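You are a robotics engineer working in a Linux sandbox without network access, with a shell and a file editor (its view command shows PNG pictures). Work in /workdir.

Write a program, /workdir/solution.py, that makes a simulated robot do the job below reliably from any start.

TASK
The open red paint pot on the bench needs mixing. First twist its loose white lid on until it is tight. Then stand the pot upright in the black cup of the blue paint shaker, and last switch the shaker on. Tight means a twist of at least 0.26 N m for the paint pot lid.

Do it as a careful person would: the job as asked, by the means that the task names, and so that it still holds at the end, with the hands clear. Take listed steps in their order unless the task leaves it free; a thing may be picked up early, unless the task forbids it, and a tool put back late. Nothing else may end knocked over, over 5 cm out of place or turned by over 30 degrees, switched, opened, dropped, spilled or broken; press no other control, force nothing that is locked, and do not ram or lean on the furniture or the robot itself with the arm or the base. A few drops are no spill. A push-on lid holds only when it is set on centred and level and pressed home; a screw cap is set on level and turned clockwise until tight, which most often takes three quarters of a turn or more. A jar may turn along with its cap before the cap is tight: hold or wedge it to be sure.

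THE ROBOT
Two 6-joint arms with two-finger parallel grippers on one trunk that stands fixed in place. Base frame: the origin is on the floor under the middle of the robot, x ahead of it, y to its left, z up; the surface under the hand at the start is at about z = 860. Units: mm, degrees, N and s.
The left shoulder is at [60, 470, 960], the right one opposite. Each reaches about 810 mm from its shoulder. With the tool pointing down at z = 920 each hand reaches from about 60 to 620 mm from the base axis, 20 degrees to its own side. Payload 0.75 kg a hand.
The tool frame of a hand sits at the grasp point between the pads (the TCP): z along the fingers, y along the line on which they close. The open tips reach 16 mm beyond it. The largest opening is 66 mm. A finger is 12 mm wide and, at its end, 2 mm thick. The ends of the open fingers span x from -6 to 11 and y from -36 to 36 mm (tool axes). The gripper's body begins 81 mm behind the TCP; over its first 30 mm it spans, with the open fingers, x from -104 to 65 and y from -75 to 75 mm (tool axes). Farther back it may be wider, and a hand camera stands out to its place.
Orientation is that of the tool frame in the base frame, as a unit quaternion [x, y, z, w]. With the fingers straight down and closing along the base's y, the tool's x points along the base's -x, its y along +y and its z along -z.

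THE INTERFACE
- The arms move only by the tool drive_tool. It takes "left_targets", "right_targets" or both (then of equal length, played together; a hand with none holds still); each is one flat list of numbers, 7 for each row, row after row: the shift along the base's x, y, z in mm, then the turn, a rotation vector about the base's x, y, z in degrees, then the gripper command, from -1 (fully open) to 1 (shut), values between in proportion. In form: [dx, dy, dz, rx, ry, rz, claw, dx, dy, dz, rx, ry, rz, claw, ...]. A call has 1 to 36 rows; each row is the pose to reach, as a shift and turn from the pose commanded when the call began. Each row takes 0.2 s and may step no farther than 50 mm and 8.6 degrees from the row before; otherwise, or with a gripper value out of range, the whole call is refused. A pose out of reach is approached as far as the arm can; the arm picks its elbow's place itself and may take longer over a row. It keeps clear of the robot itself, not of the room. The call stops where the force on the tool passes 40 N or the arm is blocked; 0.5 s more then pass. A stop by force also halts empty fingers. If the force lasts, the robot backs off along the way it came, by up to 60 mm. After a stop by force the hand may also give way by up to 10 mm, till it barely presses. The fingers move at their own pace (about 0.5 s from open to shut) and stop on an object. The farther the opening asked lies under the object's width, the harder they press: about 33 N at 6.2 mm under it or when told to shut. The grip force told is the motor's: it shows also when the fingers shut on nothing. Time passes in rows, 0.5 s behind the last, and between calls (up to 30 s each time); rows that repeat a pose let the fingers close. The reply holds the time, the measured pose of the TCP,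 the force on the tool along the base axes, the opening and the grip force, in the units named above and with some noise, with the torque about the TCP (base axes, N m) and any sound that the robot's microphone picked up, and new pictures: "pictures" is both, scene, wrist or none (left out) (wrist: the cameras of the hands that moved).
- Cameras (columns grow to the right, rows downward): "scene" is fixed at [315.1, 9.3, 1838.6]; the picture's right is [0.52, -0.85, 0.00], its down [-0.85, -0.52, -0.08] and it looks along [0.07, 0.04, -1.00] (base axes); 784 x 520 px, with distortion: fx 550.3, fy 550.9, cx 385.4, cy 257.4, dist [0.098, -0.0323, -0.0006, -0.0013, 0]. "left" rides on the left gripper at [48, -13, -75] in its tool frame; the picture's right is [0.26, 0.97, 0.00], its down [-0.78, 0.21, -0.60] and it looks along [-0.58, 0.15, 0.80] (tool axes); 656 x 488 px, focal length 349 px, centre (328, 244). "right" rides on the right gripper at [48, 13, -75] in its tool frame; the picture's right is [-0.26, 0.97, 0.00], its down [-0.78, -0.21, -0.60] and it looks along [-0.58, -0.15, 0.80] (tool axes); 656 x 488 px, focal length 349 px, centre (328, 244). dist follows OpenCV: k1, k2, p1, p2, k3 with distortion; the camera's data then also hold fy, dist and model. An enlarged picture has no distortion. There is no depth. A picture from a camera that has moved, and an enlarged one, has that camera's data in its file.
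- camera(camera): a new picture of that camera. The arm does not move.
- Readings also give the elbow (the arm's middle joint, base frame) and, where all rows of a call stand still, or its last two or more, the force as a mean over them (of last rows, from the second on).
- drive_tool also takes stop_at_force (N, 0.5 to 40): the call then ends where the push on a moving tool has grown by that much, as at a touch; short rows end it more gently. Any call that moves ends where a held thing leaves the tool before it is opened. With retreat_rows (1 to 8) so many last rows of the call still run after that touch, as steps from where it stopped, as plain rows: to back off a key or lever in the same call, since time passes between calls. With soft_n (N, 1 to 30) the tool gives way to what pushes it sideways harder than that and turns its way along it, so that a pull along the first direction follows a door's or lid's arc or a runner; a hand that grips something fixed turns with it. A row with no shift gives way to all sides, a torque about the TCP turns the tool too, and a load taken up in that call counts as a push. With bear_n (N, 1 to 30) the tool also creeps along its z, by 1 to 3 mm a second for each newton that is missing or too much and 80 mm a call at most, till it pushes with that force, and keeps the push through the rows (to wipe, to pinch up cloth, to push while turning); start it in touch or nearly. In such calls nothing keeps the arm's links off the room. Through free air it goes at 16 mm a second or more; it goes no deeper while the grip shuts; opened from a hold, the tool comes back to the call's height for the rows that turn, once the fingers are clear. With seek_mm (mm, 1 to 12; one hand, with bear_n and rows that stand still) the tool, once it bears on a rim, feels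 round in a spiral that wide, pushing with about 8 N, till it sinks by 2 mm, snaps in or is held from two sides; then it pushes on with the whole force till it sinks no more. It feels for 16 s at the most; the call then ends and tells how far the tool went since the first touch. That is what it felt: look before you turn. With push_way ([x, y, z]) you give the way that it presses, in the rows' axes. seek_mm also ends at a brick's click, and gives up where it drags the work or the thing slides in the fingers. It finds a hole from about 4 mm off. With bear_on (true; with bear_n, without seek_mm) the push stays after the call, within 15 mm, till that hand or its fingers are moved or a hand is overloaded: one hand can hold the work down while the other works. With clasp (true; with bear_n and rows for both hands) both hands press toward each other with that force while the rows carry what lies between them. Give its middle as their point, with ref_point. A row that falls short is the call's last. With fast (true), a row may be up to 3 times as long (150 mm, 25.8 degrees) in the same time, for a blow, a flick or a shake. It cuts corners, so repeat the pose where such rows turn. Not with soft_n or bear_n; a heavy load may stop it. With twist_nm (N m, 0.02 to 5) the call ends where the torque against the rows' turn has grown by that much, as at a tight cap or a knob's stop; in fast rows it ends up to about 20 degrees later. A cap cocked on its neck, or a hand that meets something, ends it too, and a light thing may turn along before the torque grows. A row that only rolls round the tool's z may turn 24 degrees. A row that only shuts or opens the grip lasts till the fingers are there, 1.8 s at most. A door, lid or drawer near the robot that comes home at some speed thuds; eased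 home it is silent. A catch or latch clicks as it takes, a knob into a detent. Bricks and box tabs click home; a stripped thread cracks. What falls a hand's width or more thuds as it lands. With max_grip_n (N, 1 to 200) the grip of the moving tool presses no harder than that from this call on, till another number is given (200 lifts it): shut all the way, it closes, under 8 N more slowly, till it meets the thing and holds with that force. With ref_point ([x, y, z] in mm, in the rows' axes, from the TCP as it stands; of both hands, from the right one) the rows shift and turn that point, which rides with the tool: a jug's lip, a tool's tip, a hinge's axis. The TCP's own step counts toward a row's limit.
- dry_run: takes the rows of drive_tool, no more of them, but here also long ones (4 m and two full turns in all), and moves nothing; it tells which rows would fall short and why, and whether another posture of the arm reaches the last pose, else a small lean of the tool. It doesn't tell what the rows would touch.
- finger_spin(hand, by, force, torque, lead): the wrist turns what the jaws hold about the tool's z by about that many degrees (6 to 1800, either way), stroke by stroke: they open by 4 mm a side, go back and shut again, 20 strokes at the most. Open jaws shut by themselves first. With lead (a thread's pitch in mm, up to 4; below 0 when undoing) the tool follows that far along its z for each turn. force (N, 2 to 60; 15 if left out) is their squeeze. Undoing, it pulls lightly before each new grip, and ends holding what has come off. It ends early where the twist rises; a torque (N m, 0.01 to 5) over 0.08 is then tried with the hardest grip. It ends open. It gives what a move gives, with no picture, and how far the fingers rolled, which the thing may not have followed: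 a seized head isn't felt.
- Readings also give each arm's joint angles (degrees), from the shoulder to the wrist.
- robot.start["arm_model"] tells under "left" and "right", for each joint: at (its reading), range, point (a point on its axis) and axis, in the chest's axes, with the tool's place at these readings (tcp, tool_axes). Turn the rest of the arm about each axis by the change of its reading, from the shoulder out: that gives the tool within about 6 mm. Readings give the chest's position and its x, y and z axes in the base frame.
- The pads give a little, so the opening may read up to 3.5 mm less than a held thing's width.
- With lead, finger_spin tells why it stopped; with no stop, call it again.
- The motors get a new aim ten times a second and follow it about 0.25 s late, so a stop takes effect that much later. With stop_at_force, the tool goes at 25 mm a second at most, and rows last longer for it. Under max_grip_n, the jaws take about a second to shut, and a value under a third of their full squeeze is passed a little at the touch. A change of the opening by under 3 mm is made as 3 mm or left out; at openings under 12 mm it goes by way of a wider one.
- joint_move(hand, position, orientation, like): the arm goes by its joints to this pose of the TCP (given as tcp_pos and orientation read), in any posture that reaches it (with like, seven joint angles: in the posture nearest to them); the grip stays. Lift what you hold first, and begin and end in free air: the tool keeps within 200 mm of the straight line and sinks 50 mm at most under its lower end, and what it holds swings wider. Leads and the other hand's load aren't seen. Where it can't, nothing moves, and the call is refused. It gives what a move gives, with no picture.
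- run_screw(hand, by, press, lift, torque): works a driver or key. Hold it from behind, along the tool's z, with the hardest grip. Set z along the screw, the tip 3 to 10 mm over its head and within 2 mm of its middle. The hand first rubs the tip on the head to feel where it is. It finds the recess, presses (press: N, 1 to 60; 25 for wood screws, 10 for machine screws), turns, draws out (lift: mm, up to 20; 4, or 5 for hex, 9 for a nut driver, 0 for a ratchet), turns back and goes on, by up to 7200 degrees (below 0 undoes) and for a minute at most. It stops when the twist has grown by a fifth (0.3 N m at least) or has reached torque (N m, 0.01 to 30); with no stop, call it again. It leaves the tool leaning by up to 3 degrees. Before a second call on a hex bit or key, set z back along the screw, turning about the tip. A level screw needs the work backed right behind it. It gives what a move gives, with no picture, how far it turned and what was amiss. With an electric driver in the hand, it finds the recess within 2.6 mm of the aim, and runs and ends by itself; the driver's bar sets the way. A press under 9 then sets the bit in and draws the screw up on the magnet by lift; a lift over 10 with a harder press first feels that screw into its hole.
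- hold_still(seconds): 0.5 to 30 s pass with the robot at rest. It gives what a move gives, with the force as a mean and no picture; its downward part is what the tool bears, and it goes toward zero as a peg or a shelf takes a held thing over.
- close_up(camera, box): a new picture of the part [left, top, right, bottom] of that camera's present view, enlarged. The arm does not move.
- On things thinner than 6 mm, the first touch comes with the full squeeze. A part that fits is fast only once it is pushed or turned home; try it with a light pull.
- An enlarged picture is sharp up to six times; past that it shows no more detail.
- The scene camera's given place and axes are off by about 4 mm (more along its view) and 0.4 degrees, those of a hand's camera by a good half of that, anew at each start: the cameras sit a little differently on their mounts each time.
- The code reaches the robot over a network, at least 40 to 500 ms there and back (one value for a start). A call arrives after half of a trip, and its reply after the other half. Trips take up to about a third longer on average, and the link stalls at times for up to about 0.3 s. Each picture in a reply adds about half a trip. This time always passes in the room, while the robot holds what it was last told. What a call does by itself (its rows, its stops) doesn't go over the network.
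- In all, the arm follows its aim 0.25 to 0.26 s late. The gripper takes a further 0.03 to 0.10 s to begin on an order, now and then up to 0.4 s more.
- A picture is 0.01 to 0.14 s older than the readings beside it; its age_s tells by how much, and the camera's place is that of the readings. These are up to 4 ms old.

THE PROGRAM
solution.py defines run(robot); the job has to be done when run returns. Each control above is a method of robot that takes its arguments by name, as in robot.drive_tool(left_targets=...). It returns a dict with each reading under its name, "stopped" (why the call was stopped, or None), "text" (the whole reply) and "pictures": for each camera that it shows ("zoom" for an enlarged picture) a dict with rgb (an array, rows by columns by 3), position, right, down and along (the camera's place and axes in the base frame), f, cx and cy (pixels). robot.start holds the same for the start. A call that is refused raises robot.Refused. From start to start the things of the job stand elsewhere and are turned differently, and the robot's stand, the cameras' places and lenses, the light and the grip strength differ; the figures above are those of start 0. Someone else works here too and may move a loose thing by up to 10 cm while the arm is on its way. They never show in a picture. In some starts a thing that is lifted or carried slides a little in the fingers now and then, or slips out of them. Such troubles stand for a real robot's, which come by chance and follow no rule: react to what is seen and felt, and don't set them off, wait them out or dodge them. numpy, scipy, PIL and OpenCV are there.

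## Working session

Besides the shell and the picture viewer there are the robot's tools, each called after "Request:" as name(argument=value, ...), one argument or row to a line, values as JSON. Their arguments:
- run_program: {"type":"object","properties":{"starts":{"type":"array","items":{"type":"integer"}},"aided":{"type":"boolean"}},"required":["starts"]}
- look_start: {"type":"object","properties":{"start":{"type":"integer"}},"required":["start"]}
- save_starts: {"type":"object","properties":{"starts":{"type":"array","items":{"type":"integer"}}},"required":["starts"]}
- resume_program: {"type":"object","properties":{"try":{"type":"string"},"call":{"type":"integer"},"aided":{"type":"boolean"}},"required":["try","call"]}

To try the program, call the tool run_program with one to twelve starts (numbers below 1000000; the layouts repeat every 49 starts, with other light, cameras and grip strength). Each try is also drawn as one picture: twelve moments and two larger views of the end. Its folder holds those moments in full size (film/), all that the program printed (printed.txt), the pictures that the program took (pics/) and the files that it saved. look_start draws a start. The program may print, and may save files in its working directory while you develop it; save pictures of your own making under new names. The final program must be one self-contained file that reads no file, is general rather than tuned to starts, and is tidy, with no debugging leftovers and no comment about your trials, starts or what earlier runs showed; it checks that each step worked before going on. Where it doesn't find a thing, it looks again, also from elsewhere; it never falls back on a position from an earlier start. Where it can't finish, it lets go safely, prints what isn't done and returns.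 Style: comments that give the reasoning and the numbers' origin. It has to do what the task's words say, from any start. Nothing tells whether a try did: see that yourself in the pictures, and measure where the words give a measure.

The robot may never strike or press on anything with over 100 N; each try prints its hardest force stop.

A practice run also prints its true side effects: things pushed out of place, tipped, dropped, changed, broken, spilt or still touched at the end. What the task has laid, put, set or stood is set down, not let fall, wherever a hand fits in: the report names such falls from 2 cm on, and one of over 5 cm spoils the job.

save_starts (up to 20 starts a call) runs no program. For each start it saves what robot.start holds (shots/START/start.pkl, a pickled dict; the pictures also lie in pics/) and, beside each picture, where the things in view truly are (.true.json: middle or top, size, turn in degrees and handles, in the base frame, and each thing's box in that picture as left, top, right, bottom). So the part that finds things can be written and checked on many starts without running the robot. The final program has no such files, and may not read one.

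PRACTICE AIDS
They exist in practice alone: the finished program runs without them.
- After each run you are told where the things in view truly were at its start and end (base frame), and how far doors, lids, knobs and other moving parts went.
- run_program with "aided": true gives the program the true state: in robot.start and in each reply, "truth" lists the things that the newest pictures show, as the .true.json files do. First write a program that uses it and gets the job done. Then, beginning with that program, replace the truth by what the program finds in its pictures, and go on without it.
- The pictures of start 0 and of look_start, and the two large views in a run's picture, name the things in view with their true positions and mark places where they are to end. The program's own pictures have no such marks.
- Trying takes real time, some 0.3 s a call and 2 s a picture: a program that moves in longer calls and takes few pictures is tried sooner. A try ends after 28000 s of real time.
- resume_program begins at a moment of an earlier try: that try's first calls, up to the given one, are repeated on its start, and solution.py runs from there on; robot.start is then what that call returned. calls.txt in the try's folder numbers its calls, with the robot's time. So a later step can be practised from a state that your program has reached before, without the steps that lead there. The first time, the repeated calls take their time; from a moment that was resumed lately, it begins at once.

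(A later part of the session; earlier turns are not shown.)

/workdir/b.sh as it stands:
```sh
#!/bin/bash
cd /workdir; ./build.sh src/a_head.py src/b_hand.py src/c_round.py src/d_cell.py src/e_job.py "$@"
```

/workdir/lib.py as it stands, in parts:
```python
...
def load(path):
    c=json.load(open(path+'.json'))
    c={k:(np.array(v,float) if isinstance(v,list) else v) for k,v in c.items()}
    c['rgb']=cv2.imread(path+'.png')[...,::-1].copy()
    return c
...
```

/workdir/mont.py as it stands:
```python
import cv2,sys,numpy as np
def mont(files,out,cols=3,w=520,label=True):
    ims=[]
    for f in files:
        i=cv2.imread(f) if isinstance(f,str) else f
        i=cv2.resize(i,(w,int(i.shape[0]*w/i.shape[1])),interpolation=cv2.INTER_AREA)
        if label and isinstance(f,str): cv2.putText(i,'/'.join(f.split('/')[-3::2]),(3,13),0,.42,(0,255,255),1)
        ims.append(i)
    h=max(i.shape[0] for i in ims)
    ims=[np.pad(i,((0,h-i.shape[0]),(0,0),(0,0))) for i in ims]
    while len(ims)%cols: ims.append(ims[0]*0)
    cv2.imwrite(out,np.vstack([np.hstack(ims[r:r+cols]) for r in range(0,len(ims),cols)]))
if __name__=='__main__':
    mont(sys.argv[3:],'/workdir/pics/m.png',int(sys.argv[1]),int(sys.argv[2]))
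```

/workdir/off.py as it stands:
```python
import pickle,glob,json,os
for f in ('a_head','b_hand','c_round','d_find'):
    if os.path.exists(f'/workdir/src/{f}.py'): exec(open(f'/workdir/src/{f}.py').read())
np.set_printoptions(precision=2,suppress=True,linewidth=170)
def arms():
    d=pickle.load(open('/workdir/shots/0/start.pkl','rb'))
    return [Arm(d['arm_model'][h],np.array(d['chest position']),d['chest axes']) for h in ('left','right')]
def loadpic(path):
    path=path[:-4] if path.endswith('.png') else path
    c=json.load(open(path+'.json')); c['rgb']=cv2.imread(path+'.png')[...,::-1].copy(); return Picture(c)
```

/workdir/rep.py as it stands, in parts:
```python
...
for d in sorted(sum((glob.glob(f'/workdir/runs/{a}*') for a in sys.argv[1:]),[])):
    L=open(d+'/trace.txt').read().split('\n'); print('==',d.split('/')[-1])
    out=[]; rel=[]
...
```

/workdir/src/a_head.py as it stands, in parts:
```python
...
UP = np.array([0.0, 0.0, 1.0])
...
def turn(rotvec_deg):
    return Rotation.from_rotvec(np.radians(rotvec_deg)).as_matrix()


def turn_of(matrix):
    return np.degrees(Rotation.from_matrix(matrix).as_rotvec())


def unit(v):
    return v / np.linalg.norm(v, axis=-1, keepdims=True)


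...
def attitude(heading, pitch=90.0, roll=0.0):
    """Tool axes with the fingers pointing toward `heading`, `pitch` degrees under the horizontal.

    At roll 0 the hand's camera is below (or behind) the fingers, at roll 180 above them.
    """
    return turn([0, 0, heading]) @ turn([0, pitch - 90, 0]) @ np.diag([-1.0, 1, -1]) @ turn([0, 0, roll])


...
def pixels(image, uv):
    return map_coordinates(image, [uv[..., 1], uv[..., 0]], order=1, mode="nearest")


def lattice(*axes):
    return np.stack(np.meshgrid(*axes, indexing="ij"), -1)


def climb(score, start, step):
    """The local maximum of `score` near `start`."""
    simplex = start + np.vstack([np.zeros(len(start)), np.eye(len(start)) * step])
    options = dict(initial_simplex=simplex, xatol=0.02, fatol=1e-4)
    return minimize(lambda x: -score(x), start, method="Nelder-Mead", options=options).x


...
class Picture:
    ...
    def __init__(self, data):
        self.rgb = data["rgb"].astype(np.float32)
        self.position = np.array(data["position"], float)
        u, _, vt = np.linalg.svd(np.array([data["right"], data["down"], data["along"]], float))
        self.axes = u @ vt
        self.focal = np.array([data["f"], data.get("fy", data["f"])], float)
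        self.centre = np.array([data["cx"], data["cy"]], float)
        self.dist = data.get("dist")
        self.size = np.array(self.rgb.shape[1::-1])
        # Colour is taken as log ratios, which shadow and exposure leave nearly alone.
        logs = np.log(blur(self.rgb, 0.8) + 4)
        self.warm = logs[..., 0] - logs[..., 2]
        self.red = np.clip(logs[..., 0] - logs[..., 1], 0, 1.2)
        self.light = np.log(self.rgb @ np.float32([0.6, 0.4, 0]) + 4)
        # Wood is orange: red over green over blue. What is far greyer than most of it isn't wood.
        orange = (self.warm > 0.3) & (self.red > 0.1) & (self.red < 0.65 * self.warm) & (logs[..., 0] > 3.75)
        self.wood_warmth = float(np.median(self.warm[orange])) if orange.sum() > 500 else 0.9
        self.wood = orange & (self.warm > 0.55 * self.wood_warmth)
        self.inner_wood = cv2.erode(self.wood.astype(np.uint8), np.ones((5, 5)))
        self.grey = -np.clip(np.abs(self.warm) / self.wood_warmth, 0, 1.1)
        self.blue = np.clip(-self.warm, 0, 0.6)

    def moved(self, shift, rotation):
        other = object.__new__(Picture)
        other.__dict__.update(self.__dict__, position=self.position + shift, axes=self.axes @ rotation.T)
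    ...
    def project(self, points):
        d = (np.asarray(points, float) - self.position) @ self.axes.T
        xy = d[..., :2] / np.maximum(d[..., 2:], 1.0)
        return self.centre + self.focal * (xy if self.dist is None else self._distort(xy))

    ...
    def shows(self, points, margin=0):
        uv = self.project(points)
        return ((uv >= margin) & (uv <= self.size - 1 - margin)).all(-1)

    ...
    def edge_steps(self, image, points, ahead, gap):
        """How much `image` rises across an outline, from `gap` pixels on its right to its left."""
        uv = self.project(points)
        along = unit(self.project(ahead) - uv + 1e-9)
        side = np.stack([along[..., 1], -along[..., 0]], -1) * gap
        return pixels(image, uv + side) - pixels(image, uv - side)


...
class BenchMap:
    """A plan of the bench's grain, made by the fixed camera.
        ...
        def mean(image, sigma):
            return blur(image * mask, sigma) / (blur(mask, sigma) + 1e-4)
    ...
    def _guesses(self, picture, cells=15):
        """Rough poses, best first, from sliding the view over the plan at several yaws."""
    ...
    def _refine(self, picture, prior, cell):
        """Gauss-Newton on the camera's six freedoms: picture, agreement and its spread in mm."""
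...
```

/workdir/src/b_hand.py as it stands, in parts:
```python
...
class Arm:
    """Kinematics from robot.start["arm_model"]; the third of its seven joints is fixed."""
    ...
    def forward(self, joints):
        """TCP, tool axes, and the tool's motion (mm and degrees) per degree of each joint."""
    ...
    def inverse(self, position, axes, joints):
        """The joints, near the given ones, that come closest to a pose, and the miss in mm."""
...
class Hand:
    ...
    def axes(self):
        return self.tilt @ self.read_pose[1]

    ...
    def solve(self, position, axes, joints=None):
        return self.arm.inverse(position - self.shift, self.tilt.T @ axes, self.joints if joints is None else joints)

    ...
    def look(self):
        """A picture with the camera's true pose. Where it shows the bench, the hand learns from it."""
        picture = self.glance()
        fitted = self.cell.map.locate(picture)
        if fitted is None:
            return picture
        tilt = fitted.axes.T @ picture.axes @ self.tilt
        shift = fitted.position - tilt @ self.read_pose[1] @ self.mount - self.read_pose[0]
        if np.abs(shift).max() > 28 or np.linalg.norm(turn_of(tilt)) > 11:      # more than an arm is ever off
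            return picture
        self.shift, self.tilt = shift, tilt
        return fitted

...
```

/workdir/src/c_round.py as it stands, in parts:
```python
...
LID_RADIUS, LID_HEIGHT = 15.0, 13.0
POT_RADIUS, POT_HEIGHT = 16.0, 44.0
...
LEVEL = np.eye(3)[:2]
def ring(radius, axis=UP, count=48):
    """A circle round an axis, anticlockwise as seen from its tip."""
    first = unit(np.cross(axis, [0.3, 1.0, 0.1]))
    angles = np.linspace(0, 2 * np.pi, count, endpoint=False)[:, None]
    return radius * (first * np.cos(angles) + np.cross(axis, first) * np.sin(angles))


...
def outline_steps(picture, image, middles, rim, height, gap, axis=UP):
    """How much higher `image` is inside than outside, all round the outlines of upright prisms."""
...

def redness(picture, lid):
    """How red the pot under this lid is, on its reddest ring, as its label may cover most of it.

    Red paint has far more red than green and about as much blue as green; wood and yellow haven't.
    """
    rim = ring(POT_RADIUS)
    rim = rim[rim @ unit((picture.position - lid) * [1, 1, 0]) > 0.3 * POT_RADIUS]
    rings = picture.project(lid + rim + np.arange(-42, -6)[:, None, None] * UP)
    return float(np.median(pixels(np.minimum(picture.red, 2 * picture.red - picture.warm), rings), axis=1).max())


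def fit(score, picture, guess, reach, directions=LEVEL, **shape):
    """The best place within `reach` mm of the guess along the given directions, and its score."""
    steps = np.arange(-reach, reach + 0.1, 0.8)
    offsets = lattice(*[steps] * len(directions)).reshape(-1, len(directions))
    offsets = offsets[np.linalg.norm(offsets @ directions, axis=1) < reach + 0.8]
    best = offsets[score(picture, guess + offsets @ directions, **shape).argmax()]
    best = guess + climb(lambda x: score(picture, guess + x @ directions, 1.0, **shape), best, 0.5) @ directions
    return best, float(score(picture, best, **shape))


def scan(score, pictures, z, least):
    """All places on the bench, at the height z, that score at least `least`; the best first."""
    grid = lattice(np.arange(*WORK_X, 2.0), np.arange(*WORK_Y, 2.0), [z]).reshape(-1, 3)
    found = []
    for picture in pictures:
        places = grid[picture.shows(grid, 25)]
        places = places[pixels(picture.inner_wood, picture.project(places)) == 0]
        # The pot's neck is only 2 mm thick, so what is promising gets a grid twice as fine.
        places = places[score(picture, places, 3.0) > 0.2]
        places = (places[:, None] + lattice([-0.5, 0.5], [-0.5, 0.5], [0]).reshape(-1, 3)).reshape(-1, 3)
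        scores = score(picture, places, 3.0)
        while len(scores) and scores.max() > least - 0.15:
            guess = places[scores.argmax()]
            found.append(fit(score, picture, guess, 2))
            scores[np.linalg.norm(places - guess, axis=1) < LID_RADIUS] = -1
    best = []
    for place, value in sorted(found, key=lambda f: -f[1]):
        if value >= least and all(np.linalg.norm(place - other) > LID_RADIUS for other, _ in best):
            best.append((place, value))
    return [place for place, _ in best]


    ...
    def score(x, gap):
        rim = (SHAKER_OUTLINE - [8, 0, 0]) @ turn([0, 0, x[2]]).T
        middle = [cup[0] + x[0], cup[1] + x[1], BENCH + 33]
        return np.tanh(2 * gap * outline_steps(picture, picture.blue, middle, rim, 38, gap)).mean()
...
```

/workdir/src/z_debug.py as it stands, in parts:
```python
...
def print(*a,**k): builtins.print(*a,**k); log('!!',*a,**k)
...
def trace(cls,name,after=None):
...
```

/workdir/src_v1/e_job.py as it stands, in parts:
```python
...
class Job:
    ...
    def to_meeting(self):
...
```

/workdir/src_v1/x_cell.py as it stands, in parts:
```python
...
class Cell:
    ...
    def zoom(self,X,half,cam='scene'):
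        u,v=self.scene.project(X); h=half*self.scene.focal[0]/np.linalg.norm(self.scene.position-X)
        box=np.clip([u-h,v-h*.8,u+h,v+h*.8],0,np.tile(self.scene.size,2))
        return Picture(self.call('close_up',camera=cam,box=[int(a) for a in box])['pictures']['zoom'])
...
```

```bash
cd /workdir && python3 - <<'E'
p='src/b_hand.py'; s=open(p).read()
a="tilt = fitted.axes.T @ picture.axes @ self.tilt\n"
assert a in s
s=s.replace(a,"tilt = turn(turn_of(fitted.axes.T @ picture.axes @ self.tilt))      # rounding mustn't pile up\n")
open(p,'w').write(s)
p='src/a_head.py'; s=open(p).read()
s=s.replace('''        self.blue = np.clip(-self.warm, 0, 0.6)
''','''        self.blue = np.clip(-self.warm, 0, 0.6)
        # Red paint has far more red than green and about as much blue as green; wood and yellow haven't.
        self.paint = np.minimum(self.red, 2 * self.red - self.warm)
''')
open(p,'w').write(s)
p='src/c_round.py'; s=open(p).read()
s=s.replace('''cover most of it.

    Red paint has far more red than green and about as much blue as green; wood and yellow haven't.
    """''','''cover most of it."""''').replace("pixels(np.minimum(picture.red, 2 * picture.red - picture.warm), rings)","pixels(picture.paint, rings)")
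open(p,'w').write(s)
E
cat > t4.py <<'E'
from off import *
import glob,json,re
def body_score(picture, feet, gap=2.0, axis=UP, draw=None):
    side = unit(np.cross(axis, picture.position - np.reshape(feet, (-1, 3))[0]))
    angles = np.radians(np.linspace(-84, 84, 16))[:, None]
    foot = POT_RADIUS * (side * np.sin(angles) + np.cross(side, axis) * np.cos(angles))
    rise = np.arange(2, 26, 2)[:, None] * axis
    line = np.vstack([foot[0] + rise[::-1], foot, foot[-1] + rise])
    points = np.asarray(feet)[..., None, :] + line
    if draw is not None:
        for u in picture.project(points): cv2.circle(draw,(int(u[0]),int(u[1])),2,(0,255,0),-1)
    paint, light = (picture.edge_steps(image, points, points + 0.1 * np.gradient(line, axis=0), gap) for image in (picture.paint, picture.light))
    return (np.tanh(gap * (paint + 0.3*np.abs(light))) * picture.shows(points)).mean(-1)
ims=[]
for d in sorted(glob.glob('runs/03[345]_*')):
    T=open(d+'/trace.txt').read()
    looks=re.findall(r'look \d+ right (.*?) at \[(.*?)\] shift \[(.*?)\] tilt \[(.*?)\]',T)
    lid=re.findall(r'> to_meeting.*?fit score \[(.*?)\]',T,re.S)
    fs=sorted(glob.glob(d+'/pics/*right.png'))[1:]
    if not lid or not fs: continue
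    lid=np.array(lid[0].split(),float); o=d[5:]
    for k in range(2):
        p=loadpic(fs[k])
        guess=lid-44.5*UP
        ray=unit(guess-p.position); side=unit(np.cross(ray,UP))
        D=np.array([side,np.cross(ray,side),2.5*ray])
        x,v=fit(body_score,p,guess,26,D)
        y=climb(lambda y: body_score(p,x+y[:3]@D,1.0,turn(y[3]*ray)@UP),np.zeros(4),1.0)
        x=x+y[:3]@D
        im=p.rgb[...,::-1].astype(np.uint8).copy(); v=body_score(p,x,2.0,turn(y[3]*ray)@UP,im); ims.append(im[:260,130:560])
        sh=np.array(looks[k][2].split(),float); tl=np.array(looks[k][3].split(),float)
        o+=' | %s %.2f roll %.1f map %s %.1f'%(np.round(guess-x),v,-y[3],np.round(sh),tl@ray)
    print(o,'f',p.focal[0])
from mont import mont
mont(ims[:48],'pics/m.png',6,260,False)
E
python3 t4.py
```

```text
033_start1 | [-10.  12. -15.] 0.75 roll 3.1 map [-4.  3. -8.] -0.8 | [ -9.   7. -11.] 0.75 roll 1.9 map [-6.  4. -9.] -1.5 f 349.4
033_start25 | [-18.   9.  -2.] 0.78 roll -1.0 map [0. 0. 0.] 0.0 | [-15.   6.   0.] 0.75 roll -0.3 map [0. 0. 0.] 0.0 f 349.4
033_start31 | [-17. -14.  -8.] 0.69 roll -0.2 map [-10.   1.  -5.] -1.0 | [-13. -23.   1.] 0.81 roll -0.3 map [-12.   3.  -7.] -1.5 f 349.4
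033_start33 | [-24.   4.   4.] 0.95 roll -3.5 map [-12.   4.   4.] -3.4 | [-21.   5.   4.] 0.93 roll -1.2 map [-15.   6.   4.] -4.6 f 349.4
033_start46 | [-9. -8. -3.] 0.83 roll 0.6 map [0. 0. 0.] 0.0 | [-9. -7. -2.] 0.83 roll 0.3 map [0. 0. 0.] 0.0 f 349.4
033_start9 | [ 12. -21.  14.] 0.95 roll 3.3 map [ 8. -6.  7.] 3.7 | [ 10. -15.  12.] 0.95 roll 4.6 map [ 9. -7.  8.] 4.0 f 349.4
034_start11 | [ 5. -6. 12.] 0.68 roll 4.1 map [0. 0. 0.] 0.0 | [ 5. -5.  8.] 0.69 roll 3.0 map [ 3. -4. 10.] 1.8 f 349.4
034_start15 | [ 3.  3. -4.] 0.68 roll -0.1 map [ 0. -2.  0.] -0.6 | [ 2. -6. -0.] 0.66 roll -1.1 map [ 0. -1.  0.] -0.4 f 349.4
034_start4 | [-7.  6. 12.] 0.91 roll 3.0 map [0. 0. 0.] 0.0 | [-4.  9. 10.] 0.88 roll 3.3 map [0. 0. 0.] 0.0 f 349.4
034_start5 | [15.  1. -4.] 0.67 roll 2.8 map [ 8.  0. -1.] 5.1 | [12. -5. -2.] 0.69 roll 7.8 map [11. -1. -1.] 5.6 f 349.4
034_start6 | [-2.  5. -2.] 0.84 roll 0.0 map [-5.  9. -3.] -0.3 | [-3.  5. -2.] 0.84 roll 1.6 map [-5.  9. -3.] -0.0 f 349.4
034_start7 | [10. -7. -1.] 0.81 roll 2.4 map [ 6. -3. -1.] 1.0 | [ 9. -7. -1.] 0.83 roll 1.5 map [ 7. -4. -1.] 1.3 f 349.4
034_start8 | [ 3. -3. 17.] 0.93 roll 3.6 map [3. 1. 9.] 3.0 | [ 3.  1. 14.] 0.94 roll 5.6 map [ 4.  2. 10.] 3.3 f 349.4
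035_start10 | [-12. -26.  -5.] 0.83 roll 0.5 map [-4. -4. -6.] -0.1 | [ -9. -13.  -5.] 0.92 roll -0.5 map [-6. -3. -7.] -0.6 f 349.4
035_start14 | [-13.  -3. -20.] 0.33 roll 0.1 map [19. -3.  8.] 3.1 | [ -4. -16.  -7.] 0.29 roll -0.0 map [ 22. -18.  15.] 4.7 f 349.4
035_start16 | [ 4. -6. -8.] 0.79 roll 1.4 map [ 2.  1. -6.] -0.8 | [ 3. -8. -6.] 0.78 roll -0.8 map [ 2.  1. -6.] -0.5 f 349.4
035_start17 | [-16.  -2.  -9.] 0.79 roll -1.3 map [-12.  -4.  -6.] -3.2 | [-14.  -6.  -6.] 0.74 roll -2.1 map [-14.  -3.  -8.] -3.5 f 349.4
035_start18 | [-11.   3. -11.] 0.93 roll -0.4 map [-5.  4. -8.] -0.7 | [-10.   2.  -8.] 0.94 roll -0.5 map [-8.  6. -9.] -1.6 f 349.4
035_start2 | [-10. -18.  10.] 0.86 roll -0.4 map [-3.  3.  0.] -2.2 | [-4. -7.  7.] 0.94 roll -2.6 map [-3.  2.  1.] -2.5 f 349.4
035_start20 | [-16.   4.   1.] 0.77 roll -1.3 map [-14.   8.  -2.] -2.4 | [-16.   2.   1.] 0.79 roll 0.8 map [-15.   8.  -3.] -2.9 f 349.4
035_start21 | [-17.   9.  -7.] 0.73 roll -3.7 map [-10.  10.  -7.] -5.2 | [-14.   8.  -6.] 0.74 roll -2.8 map [-13.  12.  -8.] -5.6 f 349.4
035_start22 | [-15.  -0. -12.] 0.29 roll 0.0 map [0. 0. 0.] 0.0 | [-18. -23.  -6.] 0.37 roll -1.4 map [0. 0. 0.] 0.0 f 349.4
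035_start23 | [ 13. -18.  14.] 0.92 roll 3.0 map [11. -1.  5.] 2.3 | [ 12. -11.   9.] 0.94 roll 3.9 map [11. -2.  5.] 2.6 f 349.4
```

View /workdir/pics/m.png

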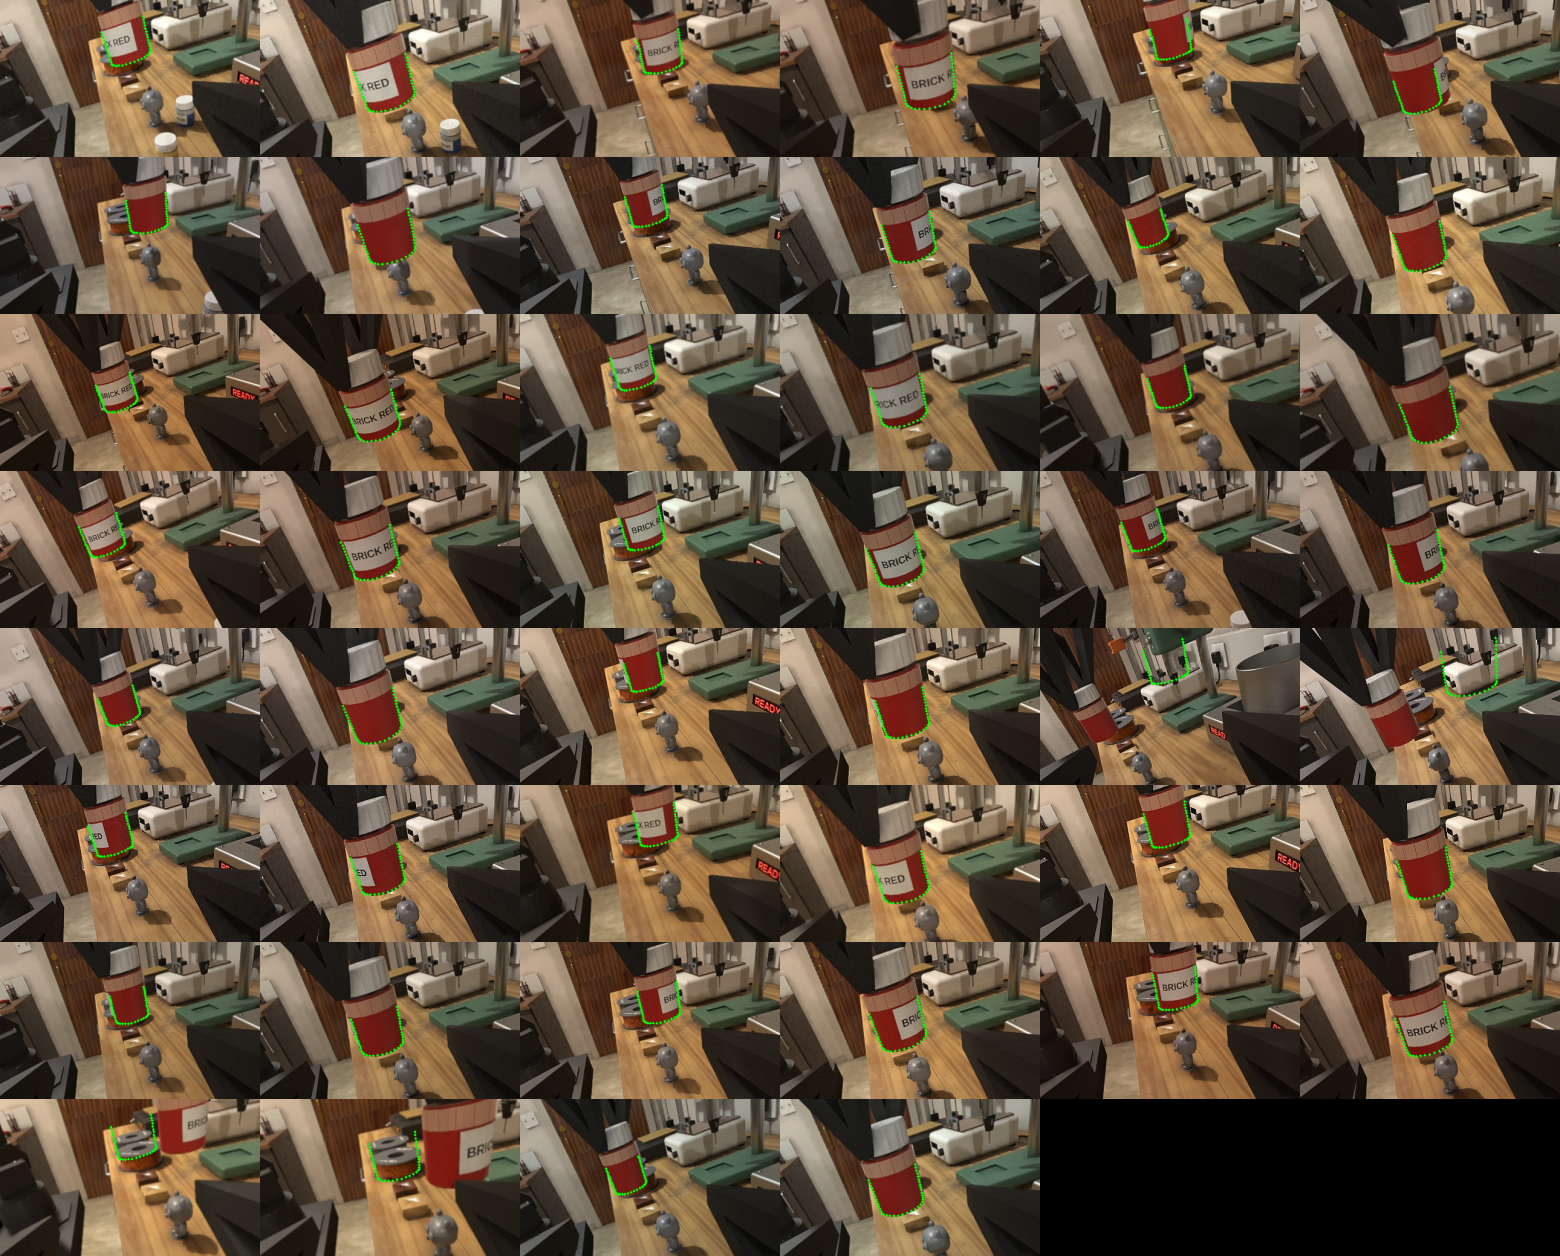

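```bash
cd /workdir && python3 - <<'E'
p='src/c_round.py'; s=open(p).read()
s=s.replace('''def redness(''','''def body_score(picture, feet, gap=2.0):
    """Near 1 where the red pot, seen from the side, shows its foot and its flanks beside the label."""
    side = unit(np.cross(UP, picture.position - np.reshape(feet, (-1, 3)).mean(0)))
    angles = np.radians(np.linspace(-84, 84, 16))[:, None]
    foot = POT_RADIUS * (side * np.sin(angles) + np.cross(side, UP) * np.cos(angles))
    rise = np.append(np.arange(1, 6), np.arange(22, 35, 1.5))[:, None] * UP
    line = np.vstack([foot[0] + rise[::-1], foot, foot[-1] + rise])
    points = np.asarray(feet)[..., None, :] + line
    paint, light = (picture.edge_steps(image, points, points + 0.1 * np.gradient(line, axis=0), gap)
                    for image in (picture.paint, picture.light))
    return (np.tanh(2 * paint + 0.6 * np.abs(light)) * picture.shows(points)).mean(-1)


def redness(''')
a=s.index('def fit('); b=s.index('def scan(')
s=s[:a]+'''def fit(score, picture, guess, reach, directions=LEVEL, **shape):
    """The best place within `reach` mm of the guess along the given directions, and its score."""
    step = max(0.8, reach / 30)
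    offsets = lattice(*[np.arange(-reach, reach + 0.1, step)] * len(directions)).reshape(-1, len(directions))
    offsets = offsets[np.linalg.norm(offsets @ directions, axis=1) < reach + step]
    best = offsets[score(picture, guess + offsets @ directions, 2.5 * step, **shape).argmax()]
    best = guess + climb(lambda x: score(picture, guess + x @ directions, 1.0, **shape), best, 0.5) @ directions
    return best, float(score(picture, best, **shape))


def in_space(picture, point):
    """Directions for `fit`: across a camera's view of a point and, in longer steps, along it."""
    ray = unit(point - picture.position)
    side = unit(np.cross(ray, picture.axes[1]))
    return np.array([side, np.cross(ray, side), 2.5 * ray])


'''+s[b:]
open(p,'w').write(s)
E
cat > t4.py <<'E'
from off import *
import glob,json,re,time
from multiprocessing import Pool
def one(d):
    T=open(d+'/trace.txt').read()
    lid=re.findall(r'> to_meeting.*?fit score \[(.*?)\]',T,re.S)
    fs=sorted(glob.glob(d+'/pics/*right.png'))[1:]
    if not lid or not fs: return ''
    M=BenchMap([loadpic(f) for f in sorted(glob.glob(d+'/pics/*zoom.png'))[:6]])
    lid=np.array(lid[0].split(),float); o=d[5:]
    for k in range(2):
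        p0=loadpic(fs[k])
        best = max((M._refine(start, p0, 3) for start in [p0] + M._guesses(p0)[:3]), key=lambda result: result[1])
        for cell in (2, 1): best = M._refine(best[0], p0, cell)
        p=best[0]; R=p.axes.T@p0.axes
        tcp=p0.position+FR@np.array([-48,-13,75.])
        sh=p.position+R@(tcp-p0.position)-tcp
        guess=lid-44.5*UP; t=time.time()
        x,v=fit(body_score,p,guess,50,in_space(p,guess))
        x0,v0=fit(body_score,p0,guess,50,in_space(p0,guess))
        o+=' | map %.2f %.1f %s %s d %s %.2f raw %s %.2f'%(best[1],best[2],np.round(sh).astype(int),np.round(turn_of(R)).astype(int),np.round(guess-x).astype(int),v,np.round(guess-x0).astype(int),v0)
    return o+' %.1fs'%((time.time()-t)/2)
FR=attitude(80,0,180)
with Pool(2) as P: print('\n'.join(x for x in P.map(one,sorted(glob.glob('runs/03[345]_*'))) if x))
E
python3 t4.py
```

```text
033_start1 | map 0.69 2.1 [-4  6 -8] [-2  0  1] d [-5 -4 -1] 0.66 raw [ -9   8 -14] 0.67 | map 0.70 1.7 [-6  6 -9] [-2 -1  1] d [-3 -1  0] 0.71 raw [ -9   8 -12] 0.75 2.0s
033_start25 | map 0.80 2.7 [-10   8   2] [-1  0  3] d [-3 -2 -2] 0.73 raw [-18   7  -1] 0.72 | map 0.73 2.8 [-10   7   1] [0 0 2] d [-3  0 -2] 0.71 raw [-15   8  -1] 0.71 2.3s
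033_start31 | map 0.84 2.4 [-10   5  -6] [-2  0  1] d [ -7 -44  10] 0.77 raw [-20 -38  -1] 0.78 | map 0.77 2.4 [-9  5 -6] [-2  0  1] d [-3  3 -5] 0.71 raw [-13   9 -13] 0.72 2.1s
033_start33 | map 0.69 2.4 [-13   6   4] [ 0 -2  4] d [-5 -1 -3] 0.81 raw [-25   5   4] 0.77 | map 0.73 2.2 [-13   6   4] [ 0 -3  3] d [-4 -1 -2] 0.78 raw [-21   3   5] 0.74 2.2s
033_start46 | map 0.83 2.6 [-7 -5  1] [-1  0  0] d [-2 -6 -1] 0.74 raw [ -9 -11  -2] 0.74 | map 0.78 2.3 [-6 -5  1] [-1  0  0] d [-2 -1 -3] 0.83 raw [-8 -6 -3] 0.82 2.0s
033_start9 | map 0.74 1.7 [ 10 -10   9] [ 2  3 -2] d [ -1 -11   2] 0.76 raw [ 12 -17  13] 0.76 | map 0.68 1.6 [ 9 -9 10] [ 2  3 -2] d [ 0 -2 -1] 0.82 raw [ 11 -17  13] 0.77 2.1s
034_start11 | map 0.76 2.7 [ 3 -7 10] [2 1 0] d [ 3  3 -4] 0.72 raw [ 6 -3 10] 0.67 | map 0.65 2.4 [ 4 -6 11] [2 2 0] d [ 2 -1 -5] 0.70 raw [ 5 -8  9] 0.64 2.3s
034_start15 | map 0.78 1.4 [ 1 -2  0] [ 0 -1 -1] d [ 0  2 -3] 0.69 raw [ 3 -1 -3] 0.70 | map 0.75 1.5 [ 2 -1  1] [ 0 -1 -1] d [-1 -4 -1] 0.70 raw [ 2 -2 -2] 0.69 2.1s
034_start4 | map 0.70 2.6 [-2 12  6] [3 2 3] d [ 1 -2  0] 0.75 raw [-7  1 14] 0.69 | map 0.61 3.0 [-4 11  5] [3 2 3] d [ 3 -2  2] 0.75 raw [-4  8 11] 0.72 2.3s
034_start5 | map 0.74 2.3 [ 8  1 -3] [ 1  5 -2] d [ 2 -6  1] 0.66 raw [15 -3 -2] 0.62 | map 0.74 1.6 [10  0 -3] [ 1  5 -2] d [ 2 -1 -1] 0.75 raw [13 -5 -2] 0.56 2.1s
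034_start6 | map 0.77 1.5 [-2  6  1] [ 0 -1 -1] d [-2 -3 -2] 0.77 raw [-2  2 -1] 0.78 | map 0.71 1.5 [-1  5  1] [ 0  0 -1] d [-2 -1 -2] 0.79 raw [-2  4 -1] 0.79 2.1s
034_start7 | map 0.56 2.1 [ 6  6 -1] [ 0  0 -1] d [  2 -16   0] 0.73 raw [ 11 -10   0] 0.73 | map 0.69 1.8 [ 8 -5  0] [ 0  1 -1] d [ 1 -2 -1] 0.78 raw [10 -8 -1] 0.77 2.3s
034_start8 | map 0.74 2.3 [ 3  2 10] [4 3 0] d [  1 -10   3] 0.76 raw [ 3 -6 19] 0.76 | map 0.73 1.8 [ 4  2 11] [3 3 0] d [ 2 -3  1] 0.77 raw [ 4 -6 18] 0.72 2.2s
035_start10 | map 0.75 2.0 [-5 -3 -5] [-2  0  1] d [-1 -5 -1] 0.75 raw [ -8 -11  -9] 0.72 | map 0.73 1.6 [-7 -2 -6] [-2  0  1] d [ 0 -3 -1] 0.78 raw [-8 -5 -9] 0.77 2.2s
035_start14 | map 0.68 2.4 [ 29 -28  14] [  1   2 -11] d [ 10 -30  10] 0.72 raw [ 23 -41   3] 0.28 | map 0.53 2.8 [ 16 -18  17] [  2  -2 -10] d [ 26 -18   5] 0.47 raw [45  1  6] 0.44 2.3s
035_start16 | map 0.74 1.5 [ 1 -3 -3] [-2 -1 -2] d [ 0 -3 -1] 0.80 raw [ 4 -6 -8] 0.78 | map 0.73 1.4 [ 2 -3 -3] [-2 -1 -2] d [-1 -3 -1] 0.80 raw [ 3 -5 -7] 0.80 2.2s
035_start17 | map 0.70 2.2 [-11  -3  -3] [-3 -3  2] d [-1  1 -2] 0.76 raw [-17  -4  -8] 0.75 | map 0.67 1.9 [-12  -3  -4] [-3 -3  1] d [-1  0 -2] 0.76 raw [-15  -6  -6] 0.71 2.0s
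035_start18 | map 0.76 2.0 [-5  3 -6] [-2  0  2] d [-2 -1 -1] 0.81 raw [-12  -9  -7] 0.71 | map 0.74 1.5 [-8  4 -7] [-2 -1  1] d [ 0 -2  0] 0.79 raw [-9  3 -9] 0.75 2.0s
035_start2 | map 0.79 1.6 [-3  4  2] [ 1 -2  2] d [ -1 -11   2] 0.74 raw [-6  2  3] 0.76 | map 0.79 1.6 [-2  3  2] [ 1 -2  2] d [ 0 -2 -1] 0.79 raw [-4 -1  3] 0.78 2.3s
035_start20 | map 0.77 1.6 [-11   4   1] [ 0 -2  2] d [-2 -1 -1] 0.79 raw [-16   6   1] 0.79 | map 0.74 1.3 [-12   4   1] [ 0 -2  2] d [-2 -3  1] 0.77 raw [-15   4   0] 0.81 2.2s
035_start21 | map 0.80 1.8 [-10   9  -5] [-3 -5  2] d [-2  0 -1] 0.78 raw [-17   8  -7] 0.64 | map 0.75 1.9 [-10  10  -6] [-3 -5  2] d [-2 -1  0] 0.71 raw [-15   6  -5] 0.68 2.3s
035_start22 | map 0.54 3.5 [-17  -9   0] [-3  2  6] d [-22  22  -4] 0.58 raw [-48  19 -10] 0.62 | map 0.56 3.3 [-18  10  -3] [0 2 5] d [-22   5  -3] 0.51 raw [-42  22  -8] 0.61 2.1s
035_start23 | map 0.76 1.8 [10 -3  7] [ 2  2 -1] d [  2 -14   2] 0.71 raw [ 14 -18  14] 0.70 | map 0.71 2.0 [ 9 -3  7] [ 2  1 -1] d [ 4 -5 -1] 0.77 raw [ 13 -11   9] 0.75 2.2s
```

```bash
cd /workdir && cat > t5.py <<'E'
from off import *
import glob,json,re,time
from multiprocessing import Pool
FR=attitude(80,0,180)
def err(M,p0,tcp):
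    best = max((M._refine(start, p0, 3) for start in [p0] + M._guesses(p0)[:3]), key=lambda result: result[1])
    for cell in (2, 1): best = M._refine(best[0], p0, cell)
    p=best[0]; R=p.axes.T@p0.axes
    return np.append(p.position+R@(tcp-p0.position)-tcp,turn_of(R)),best[1:]
def one(d):
    s=int(d.split('start')[1])
    fs=sorted(glob.glob(d+'/pics/*right.png'))
    if len(fs)<3: return ''
    st=pickle.load(open(f'shots/{s}/start.pkl','rb'))
    A=Arm(st['arm_model']['right'],np.array(st['chest position']),st['chest axes'])
    M=BenchMap([loadpic(f) for f in sorted(glob.glob(d+'/pics/*zoom.png'))[:6]])
    e0,q0=err(M,loadpic(fs[0]),np.array(st['right_tcp_pos']))
    j0=np.array(st['right_joint angles']); k=[0,1,3,4,5,6]
    J=A.forward(j0)[2][:,k]; W=np.diag(1/np.array([2,2,2,.4,.4,.4])**2)
    dl=np.linalg.solve(J.T@W@J+np.eye(6)/9,J.T@W@e0)
    p1=loadpic(fs[2]); tcp=p1.position+FR@np.array([-48,-13,75.])
    e1,q1=err(M,p1,tcp)
    j1=A.inverse(tcp,FR,np.array([22., -21, 0, 144, 108, 64, 53]))[0]
    pr=A.forward(j1)[2][:,k]@dl
    f=lambda v:'['+' '.join('%3d'%x for x in np.round(v))+']'
    return '%-12s q%.2f e0 %s d %s pred %s seen %s'%(d[5:],q0[0],f(e0),f(dl),f(pr),f(e1))
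with Pool(2) as P: print('\n'.join(x for x in P.map(one,sorted(glob.glob('runs/03[345]_*'))) if x))
E
python3 t5.py; grep -n joint_move runs/035_start{14,22,16}/calls.txt; python3 mont.py 3 480 runs/035_start{14,22,16}/film/04*.png
```

```text
033_start1   q0.86 e0 [  6  -3  -1  -2  -2  -1] d [  1   0   0  -3  -2   1] pred [-13   6 -10  -3   0   2] seen [ -6   6  -9  -2  -1   1]
033_start25  q0.80 e0 [ -1   1   2  -2  -2  -1] d [  1   1  -1  -2   1   1] pred [-15  10   3   1  -1   3] seen [-10   7   1   0   0   2]
033_start31  q0.81 e0 [ -1   5  -1   1  -2   1] d [  1  -1   1  -2  -2   0] pred [-13   2 -10  -3  -1   1] seen [ -9   5  -6  -2   0   1]
033_start33  q0.91 e0 [ -3  -5   1  -3   1   1] d [  1   0   0  -3   1  -1] pred [-21   9   0  -1  -4   4] seen [-13   6   4   0  -3   3]
033_start46  q0.86 e0 [ -8  -6   0   0  -1   0] d [  1  -2   4  -1  -1   0] pred [-14  -9 -10  -3   1   0] seen [ -6  -5   1  -1   0   0]
033_start9   q0.84 e0 [ -4  -3   4   2  -1  -2] d [ -2  -1   0   2   0   1] pred [ 22 -10  12   2   1  -3] seen [  9  -9  10   2   3  -2]
034_start11  q0.88 e0 [ -5  -3   5   1   1  -1] d [ -2   0  -1   1   2   0] pred [ 16  -6  14   3   0  -1] seen [  4  -6  11   2   2   0]
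034_start15  q0.84 e0 [ -1   3   5   1   0   1] d [  0   0  -1   1   0  -1] pred [  4   1   6   1  -1  -1] seen [  2  -1   1   0  -1  -1]
034_start4   q0.83 e0 [  8  -2  -2  -2  -1  -4] d [  0   1  -2  -1   1   3] pred [  3   4   0   1   2   1] seen [ -4  11   5   3   2   3]
034_start5   q0.86 e0 [  8   2  -1   2   0  -5] d [ -1   0   0   1  -1   4] pred [ 18  -6  -4   0   5  -3] seen [ 10   0  -3   1   5  -2]
034_start6   q0.85 e0 [-10  14   0   1   1   1] d [  2   2  -3   1   1   1] pred [ -9  16   6   2   1   2] seen [ -1   5   1   0   0  -1]
034_start7   q0.81 e0 [  2   3   5   1   1   0] d [  0   1  -3   1   1   0] pred [ 10   6  14   3   0  -1] seen [  8  -5   0   0   1  -1]
034_start8   q0.86 e0 [  2  -3   3   0   2  -3] d [ -1   1  -2   2   2   3] pred [ 12   0  13   4   3  -1] seen [  4   2  11   3   3   0]
035_start10  q0.85 e0 [  3  -1   0   1  -2   0] d [  0  -2   2  -1  -3   0] pred [ -4  -7 -10  -3   0   0] seen [ -7  -2  -6  -2   0   1]
035_start14  q0.78 e0 [-15  -3  11   8   7   2] d [ -3  -4   4  10  -3  -1] pred [ 43 -32  17   2   6 -10] seen [ 16 -18  17   2  -2 -10]
035_start16  q0.77 e0 [ -2   7   4   2  -1   2] d [  0   0  -1   0  -1  -1] pred [  0   5   4   0  -1   0] seen [  2  -3  -3  -2  -1  -2]
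035_start17  q0.84 e0 [ -4  -3   2   0  -2   1] d [  1  -1   0  -2   0  -2] pred [-14   4   2  -1  -3   2] seen [-12  -3  -4  -3  -3   1]
035_start18  q0.87 e0 [  2   5   1  -1  -2   0] d [  1   1  -1  -3   0   0] pred [-12  11  -1  -1  -2   3] seen [ -8   4  -7  -2  -1   1]
035_start2   q0.87 e0 [  6  -5  -3  -2   0   0] d [  0   1  -1  -1   2  -1] pred [  1   2   0   1  -2   1] seen [ -2   3   2   1  -2   2]
035_start20  q0.82 e0 [ -6   4   1  -1  -1   1] d [  1   1  -1  -2   1   0] pred [-17  11   2   0  -2   3] seen [-12   4   1   0  -2   2]
035_start21  q0.87 e0 [  1  10   1  -1  -3   4] d [  2   2  -3  -3   0  -3] pred [-14  18   1  -1  -6   3] seen [-10  10  -6  -3  -5   2]
035_start22  q0.83 e0 [ -1   7  -1  -2  -4   0] d [  2   1  -2  -5   0   0] pred [-29  19  -5  -2  -3   5] seen [-18  10  -3   0   2   5]
035_start23  q0.83 e0 [  2  -2   3   0   2  -2] d [ -1   1  -1   2   1   1] pred [ 13   0  12   3   2  -1] seen [  9  -3   7   2   1  -1]
runs/035_start14/calls.txt:10:10 12.9 s joint_move
runs/035_start22/calls.txt:10:10 11.8 s joint_move
runs/035_start16/calls.txt:10:10 17.6 s joint_move
```

View /workdir/pics/m.png

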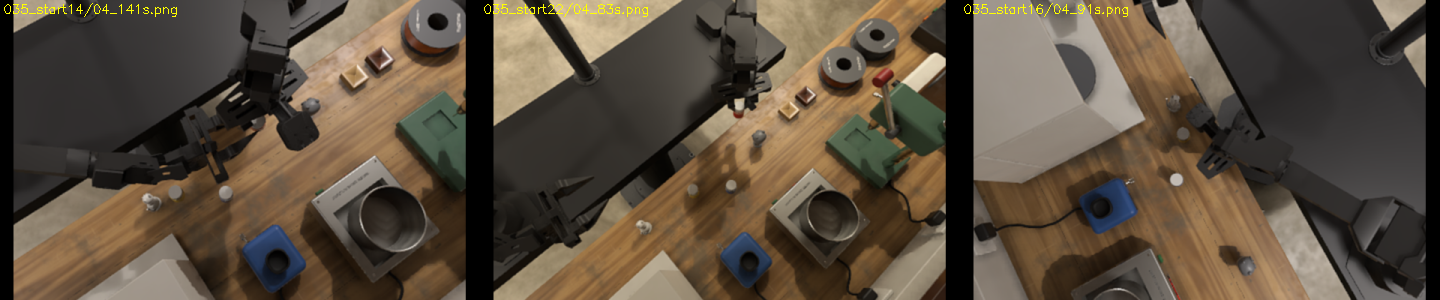

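```bash
cd /workdir && cat > t6.py <<'E'
from off import *
import glob,json,re
def bright(picture, middles, gap=2.0):
    return np.tanh(gap * outline_steps(picture, picture.light, middles, ring(LID_RADIUS), LID_HEIGHT, gap)).mean(-1)
for d in sorted(glob.glob('runs/03[345]_*')):
    T=open(d+'/trace.txt').read()
    c=np.array(re.findall(r'fit cup_score \[(.*?)\]',T)[0].split(),float); e=np.append(c[:2],972.7)
    fs=sorted(glob.glob(d+'/pics/*zoom.png')); o=d[5:]
    x,v=fit(bright,loadpic(fs[6]),e,9); o+=' empty %.2f |'%v
    if 'switch_on' in T:
        near=[f for f in fs if json.load(open(f[:-4]+'.json'))['f']>3500]
        R=[fit(bright,loadpic(f),e,9) for f in near[:7]+near[-3:]]
        o+=' '.join('%.2f'%v for x,v in R)+' rest ptp %.2f'%np.ptp([x for x,v in R[:7]],axis=0).max()+str(R[0][0]-e)+' run %.1f'%np.ptp([x for x,v in R[7:]],axis=0).max()
    print(o)
E
python3 t6.py
cat > t7.py <<'E'
from off import *
import glob,json,sys
# rough orientation error of each hand camera from the true boxes
for d in sorted(glob.glob('shots/*'),key=lambda s:int(s[6:])):
    o=[]
    for h in ('left','right'):
        p=loadpic(glob.glob(d+f'/pics/*{h}.png')[0]); t=json.load(open(glob.glob(d+f'/pics/*{h}.true.json')[0])); t=t if isinstance(t,list) else t['things']
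        A=[];B=[]
        for x in t:
            b=x.get('box')
            if 'centre' in x and b and 'size' in x and max(x['size'])<80 and min(b[:2])>2 and b[2]<653 and b[3]<485:
                uv=np.array([b[0]+b[2],b[1]+b[3]])/2
                A.append(unit(np.array(x['centre'])-p.position)); B.append(unit(np.append((uv-p.centre)/p.focal,1)@p.axes))
        o.append(turn_of(Rotation.align_vectors(A,B)[0].as_matrix()) if len(A)>2 else np.zeros(3))
    n=[np.linalg.norm(x) for x in o]
    if max(n)>6: print(d,np.round(o[0]),'%.1f'%n[0],np.round(o[1]),'%.1f'%n[1])
E
python3 t7.py
```

```text
033_start1 empty 0.19 |0.89 0.90 0.90 0.90 0.89 0.89 0.90 0.88 0.89 0.90 rest ptp 0.02[-0.41 -0.32  0.  ] run 0.6
shots/4 [ 3. -4. -1.] 5.2 [-1. -2. -6.] 6.5
shots/14 [-0.  1. -2.] 2.6 [6. 6. 2.] 8.4
shots/23 [-5.  1.  4.] 6.9 [-1.  1. -1.] 1.5
shots/53 [ 2. -5. -1.] 5.7 [-1. -2. -7.] 7.0
shots/54 [-2. -1.  1.] 2.4 [ 3. -0. -6.] 6.2Traceback (most recent call last):
  File "/workdir/t6.py", line 13, in <module>
    o+=' '.join('%.2f'%v for x,v in R)+' rest ptp %.2f'%np.ptp([x for x,v in R[:7]],axis=0).max()+str(R[0][0]-e)+' run %.1f'%np.ptp([x for x,v in R[7:]],axis=0).max()
                                                        ~~~~~~^^^^^^^^^^^^^^^^^^^^^^^^^^^^^
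    return _methods._ptp(a, axis=axis, out=out, **kwargs)
           ~~~~~~~~~~~~~^^^^^^^^^^^^^^^^^^^^^^^^^^^^^^^^^
    umr_maximum(a, axis, None, out, keepdims),
    ~~~~~~~~~~~^^^^^^^^^^^^^^^^^^^^^^^^^^^^^^
ValueError: zero-size array to reduction operation maximum which has no identity
```

Request:
save_starts(
  starts=[60,61,62,63,64,65,66,67,68,69,70,71,72,73,74,75,76,77,78,79],
)

```text
shots/60: start.pkl, pics/000_scene.true.json, pics/000_right.true.json, pics/000_left.true.json
shots/61: start.pkl, pics/000_scene.true.json, pics/000_right.true.json, pics/000_left.true.json
shots/62: start.pkl, pics/000_scene.true.json, pics/000_right.true.json, pics/000_left.true.json
shots/63: start.pkl, pics/000_scene.true.json, pics/000_right.true.json, pics/000_left.true.json
shots/64: start.pkl, pics/000_scene.true.json, pics/000_right.true.json, pics/000_left.true.json
shots/65: start.pkl, pics/000_scene.true.json, pics/000_right.true.json, pics/000_left.true.json
shots/66: start.pkl, pics/000_scene.true.json, pics/000_right.true.json, pics/000_left.true.json
shots/67: start.pkl, pics/000_scene.true.json, pics/000_right.true.json, pics/000_left.true.json
shots/68: start.pkl, pics/000_scene.true.json, pics/000_right.true.json, pics/000_left.true.json
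shots/69: start.pkl, pics/000_scene.true.json, pics/000_right.true.json, pics/000_left.true.json
shots/70: start.pkl, pics/000_scene.true.json, pics/000_right.true.json, pics/000_left.true.json
shots/71: start.pkl, pics/000_scene.true.json, pics/000_right.true.json, pics/000_left.true.json
shots/72: start.pkl, pics/000_scene.true.json, pics/000_right.true.json, pics/000_left.true.json
shots/73: start.pkl, pics/000_scene.true.json, pics/000_right.true.json, pics/000_left.true.json
shots/74: start.pkl, pics/000_scene.true.json, pics/000_right.true.json, pics/000_left.true.json
shots/75: start.pkl, pics/000_scene.true.json, pics/000_right.true.json, pics/000_left.true.json
shots/76: start.pkl, pics/000_scene.true.json, pics/000_right.true.json, pics/000_left.true.json
shots/77: start.pkl, pics/000_scene.true.json, pics/000_right.true.json, pics/000_left.true.json
shots/78: start.pkl, pics/000_scene.true.json, pics/000_right.true.json, pics/000_left.true.json
shots/79: start.pkl, pics/000_scene.true.json, pics/000_right.true.json, pics/000_left.true.json
```

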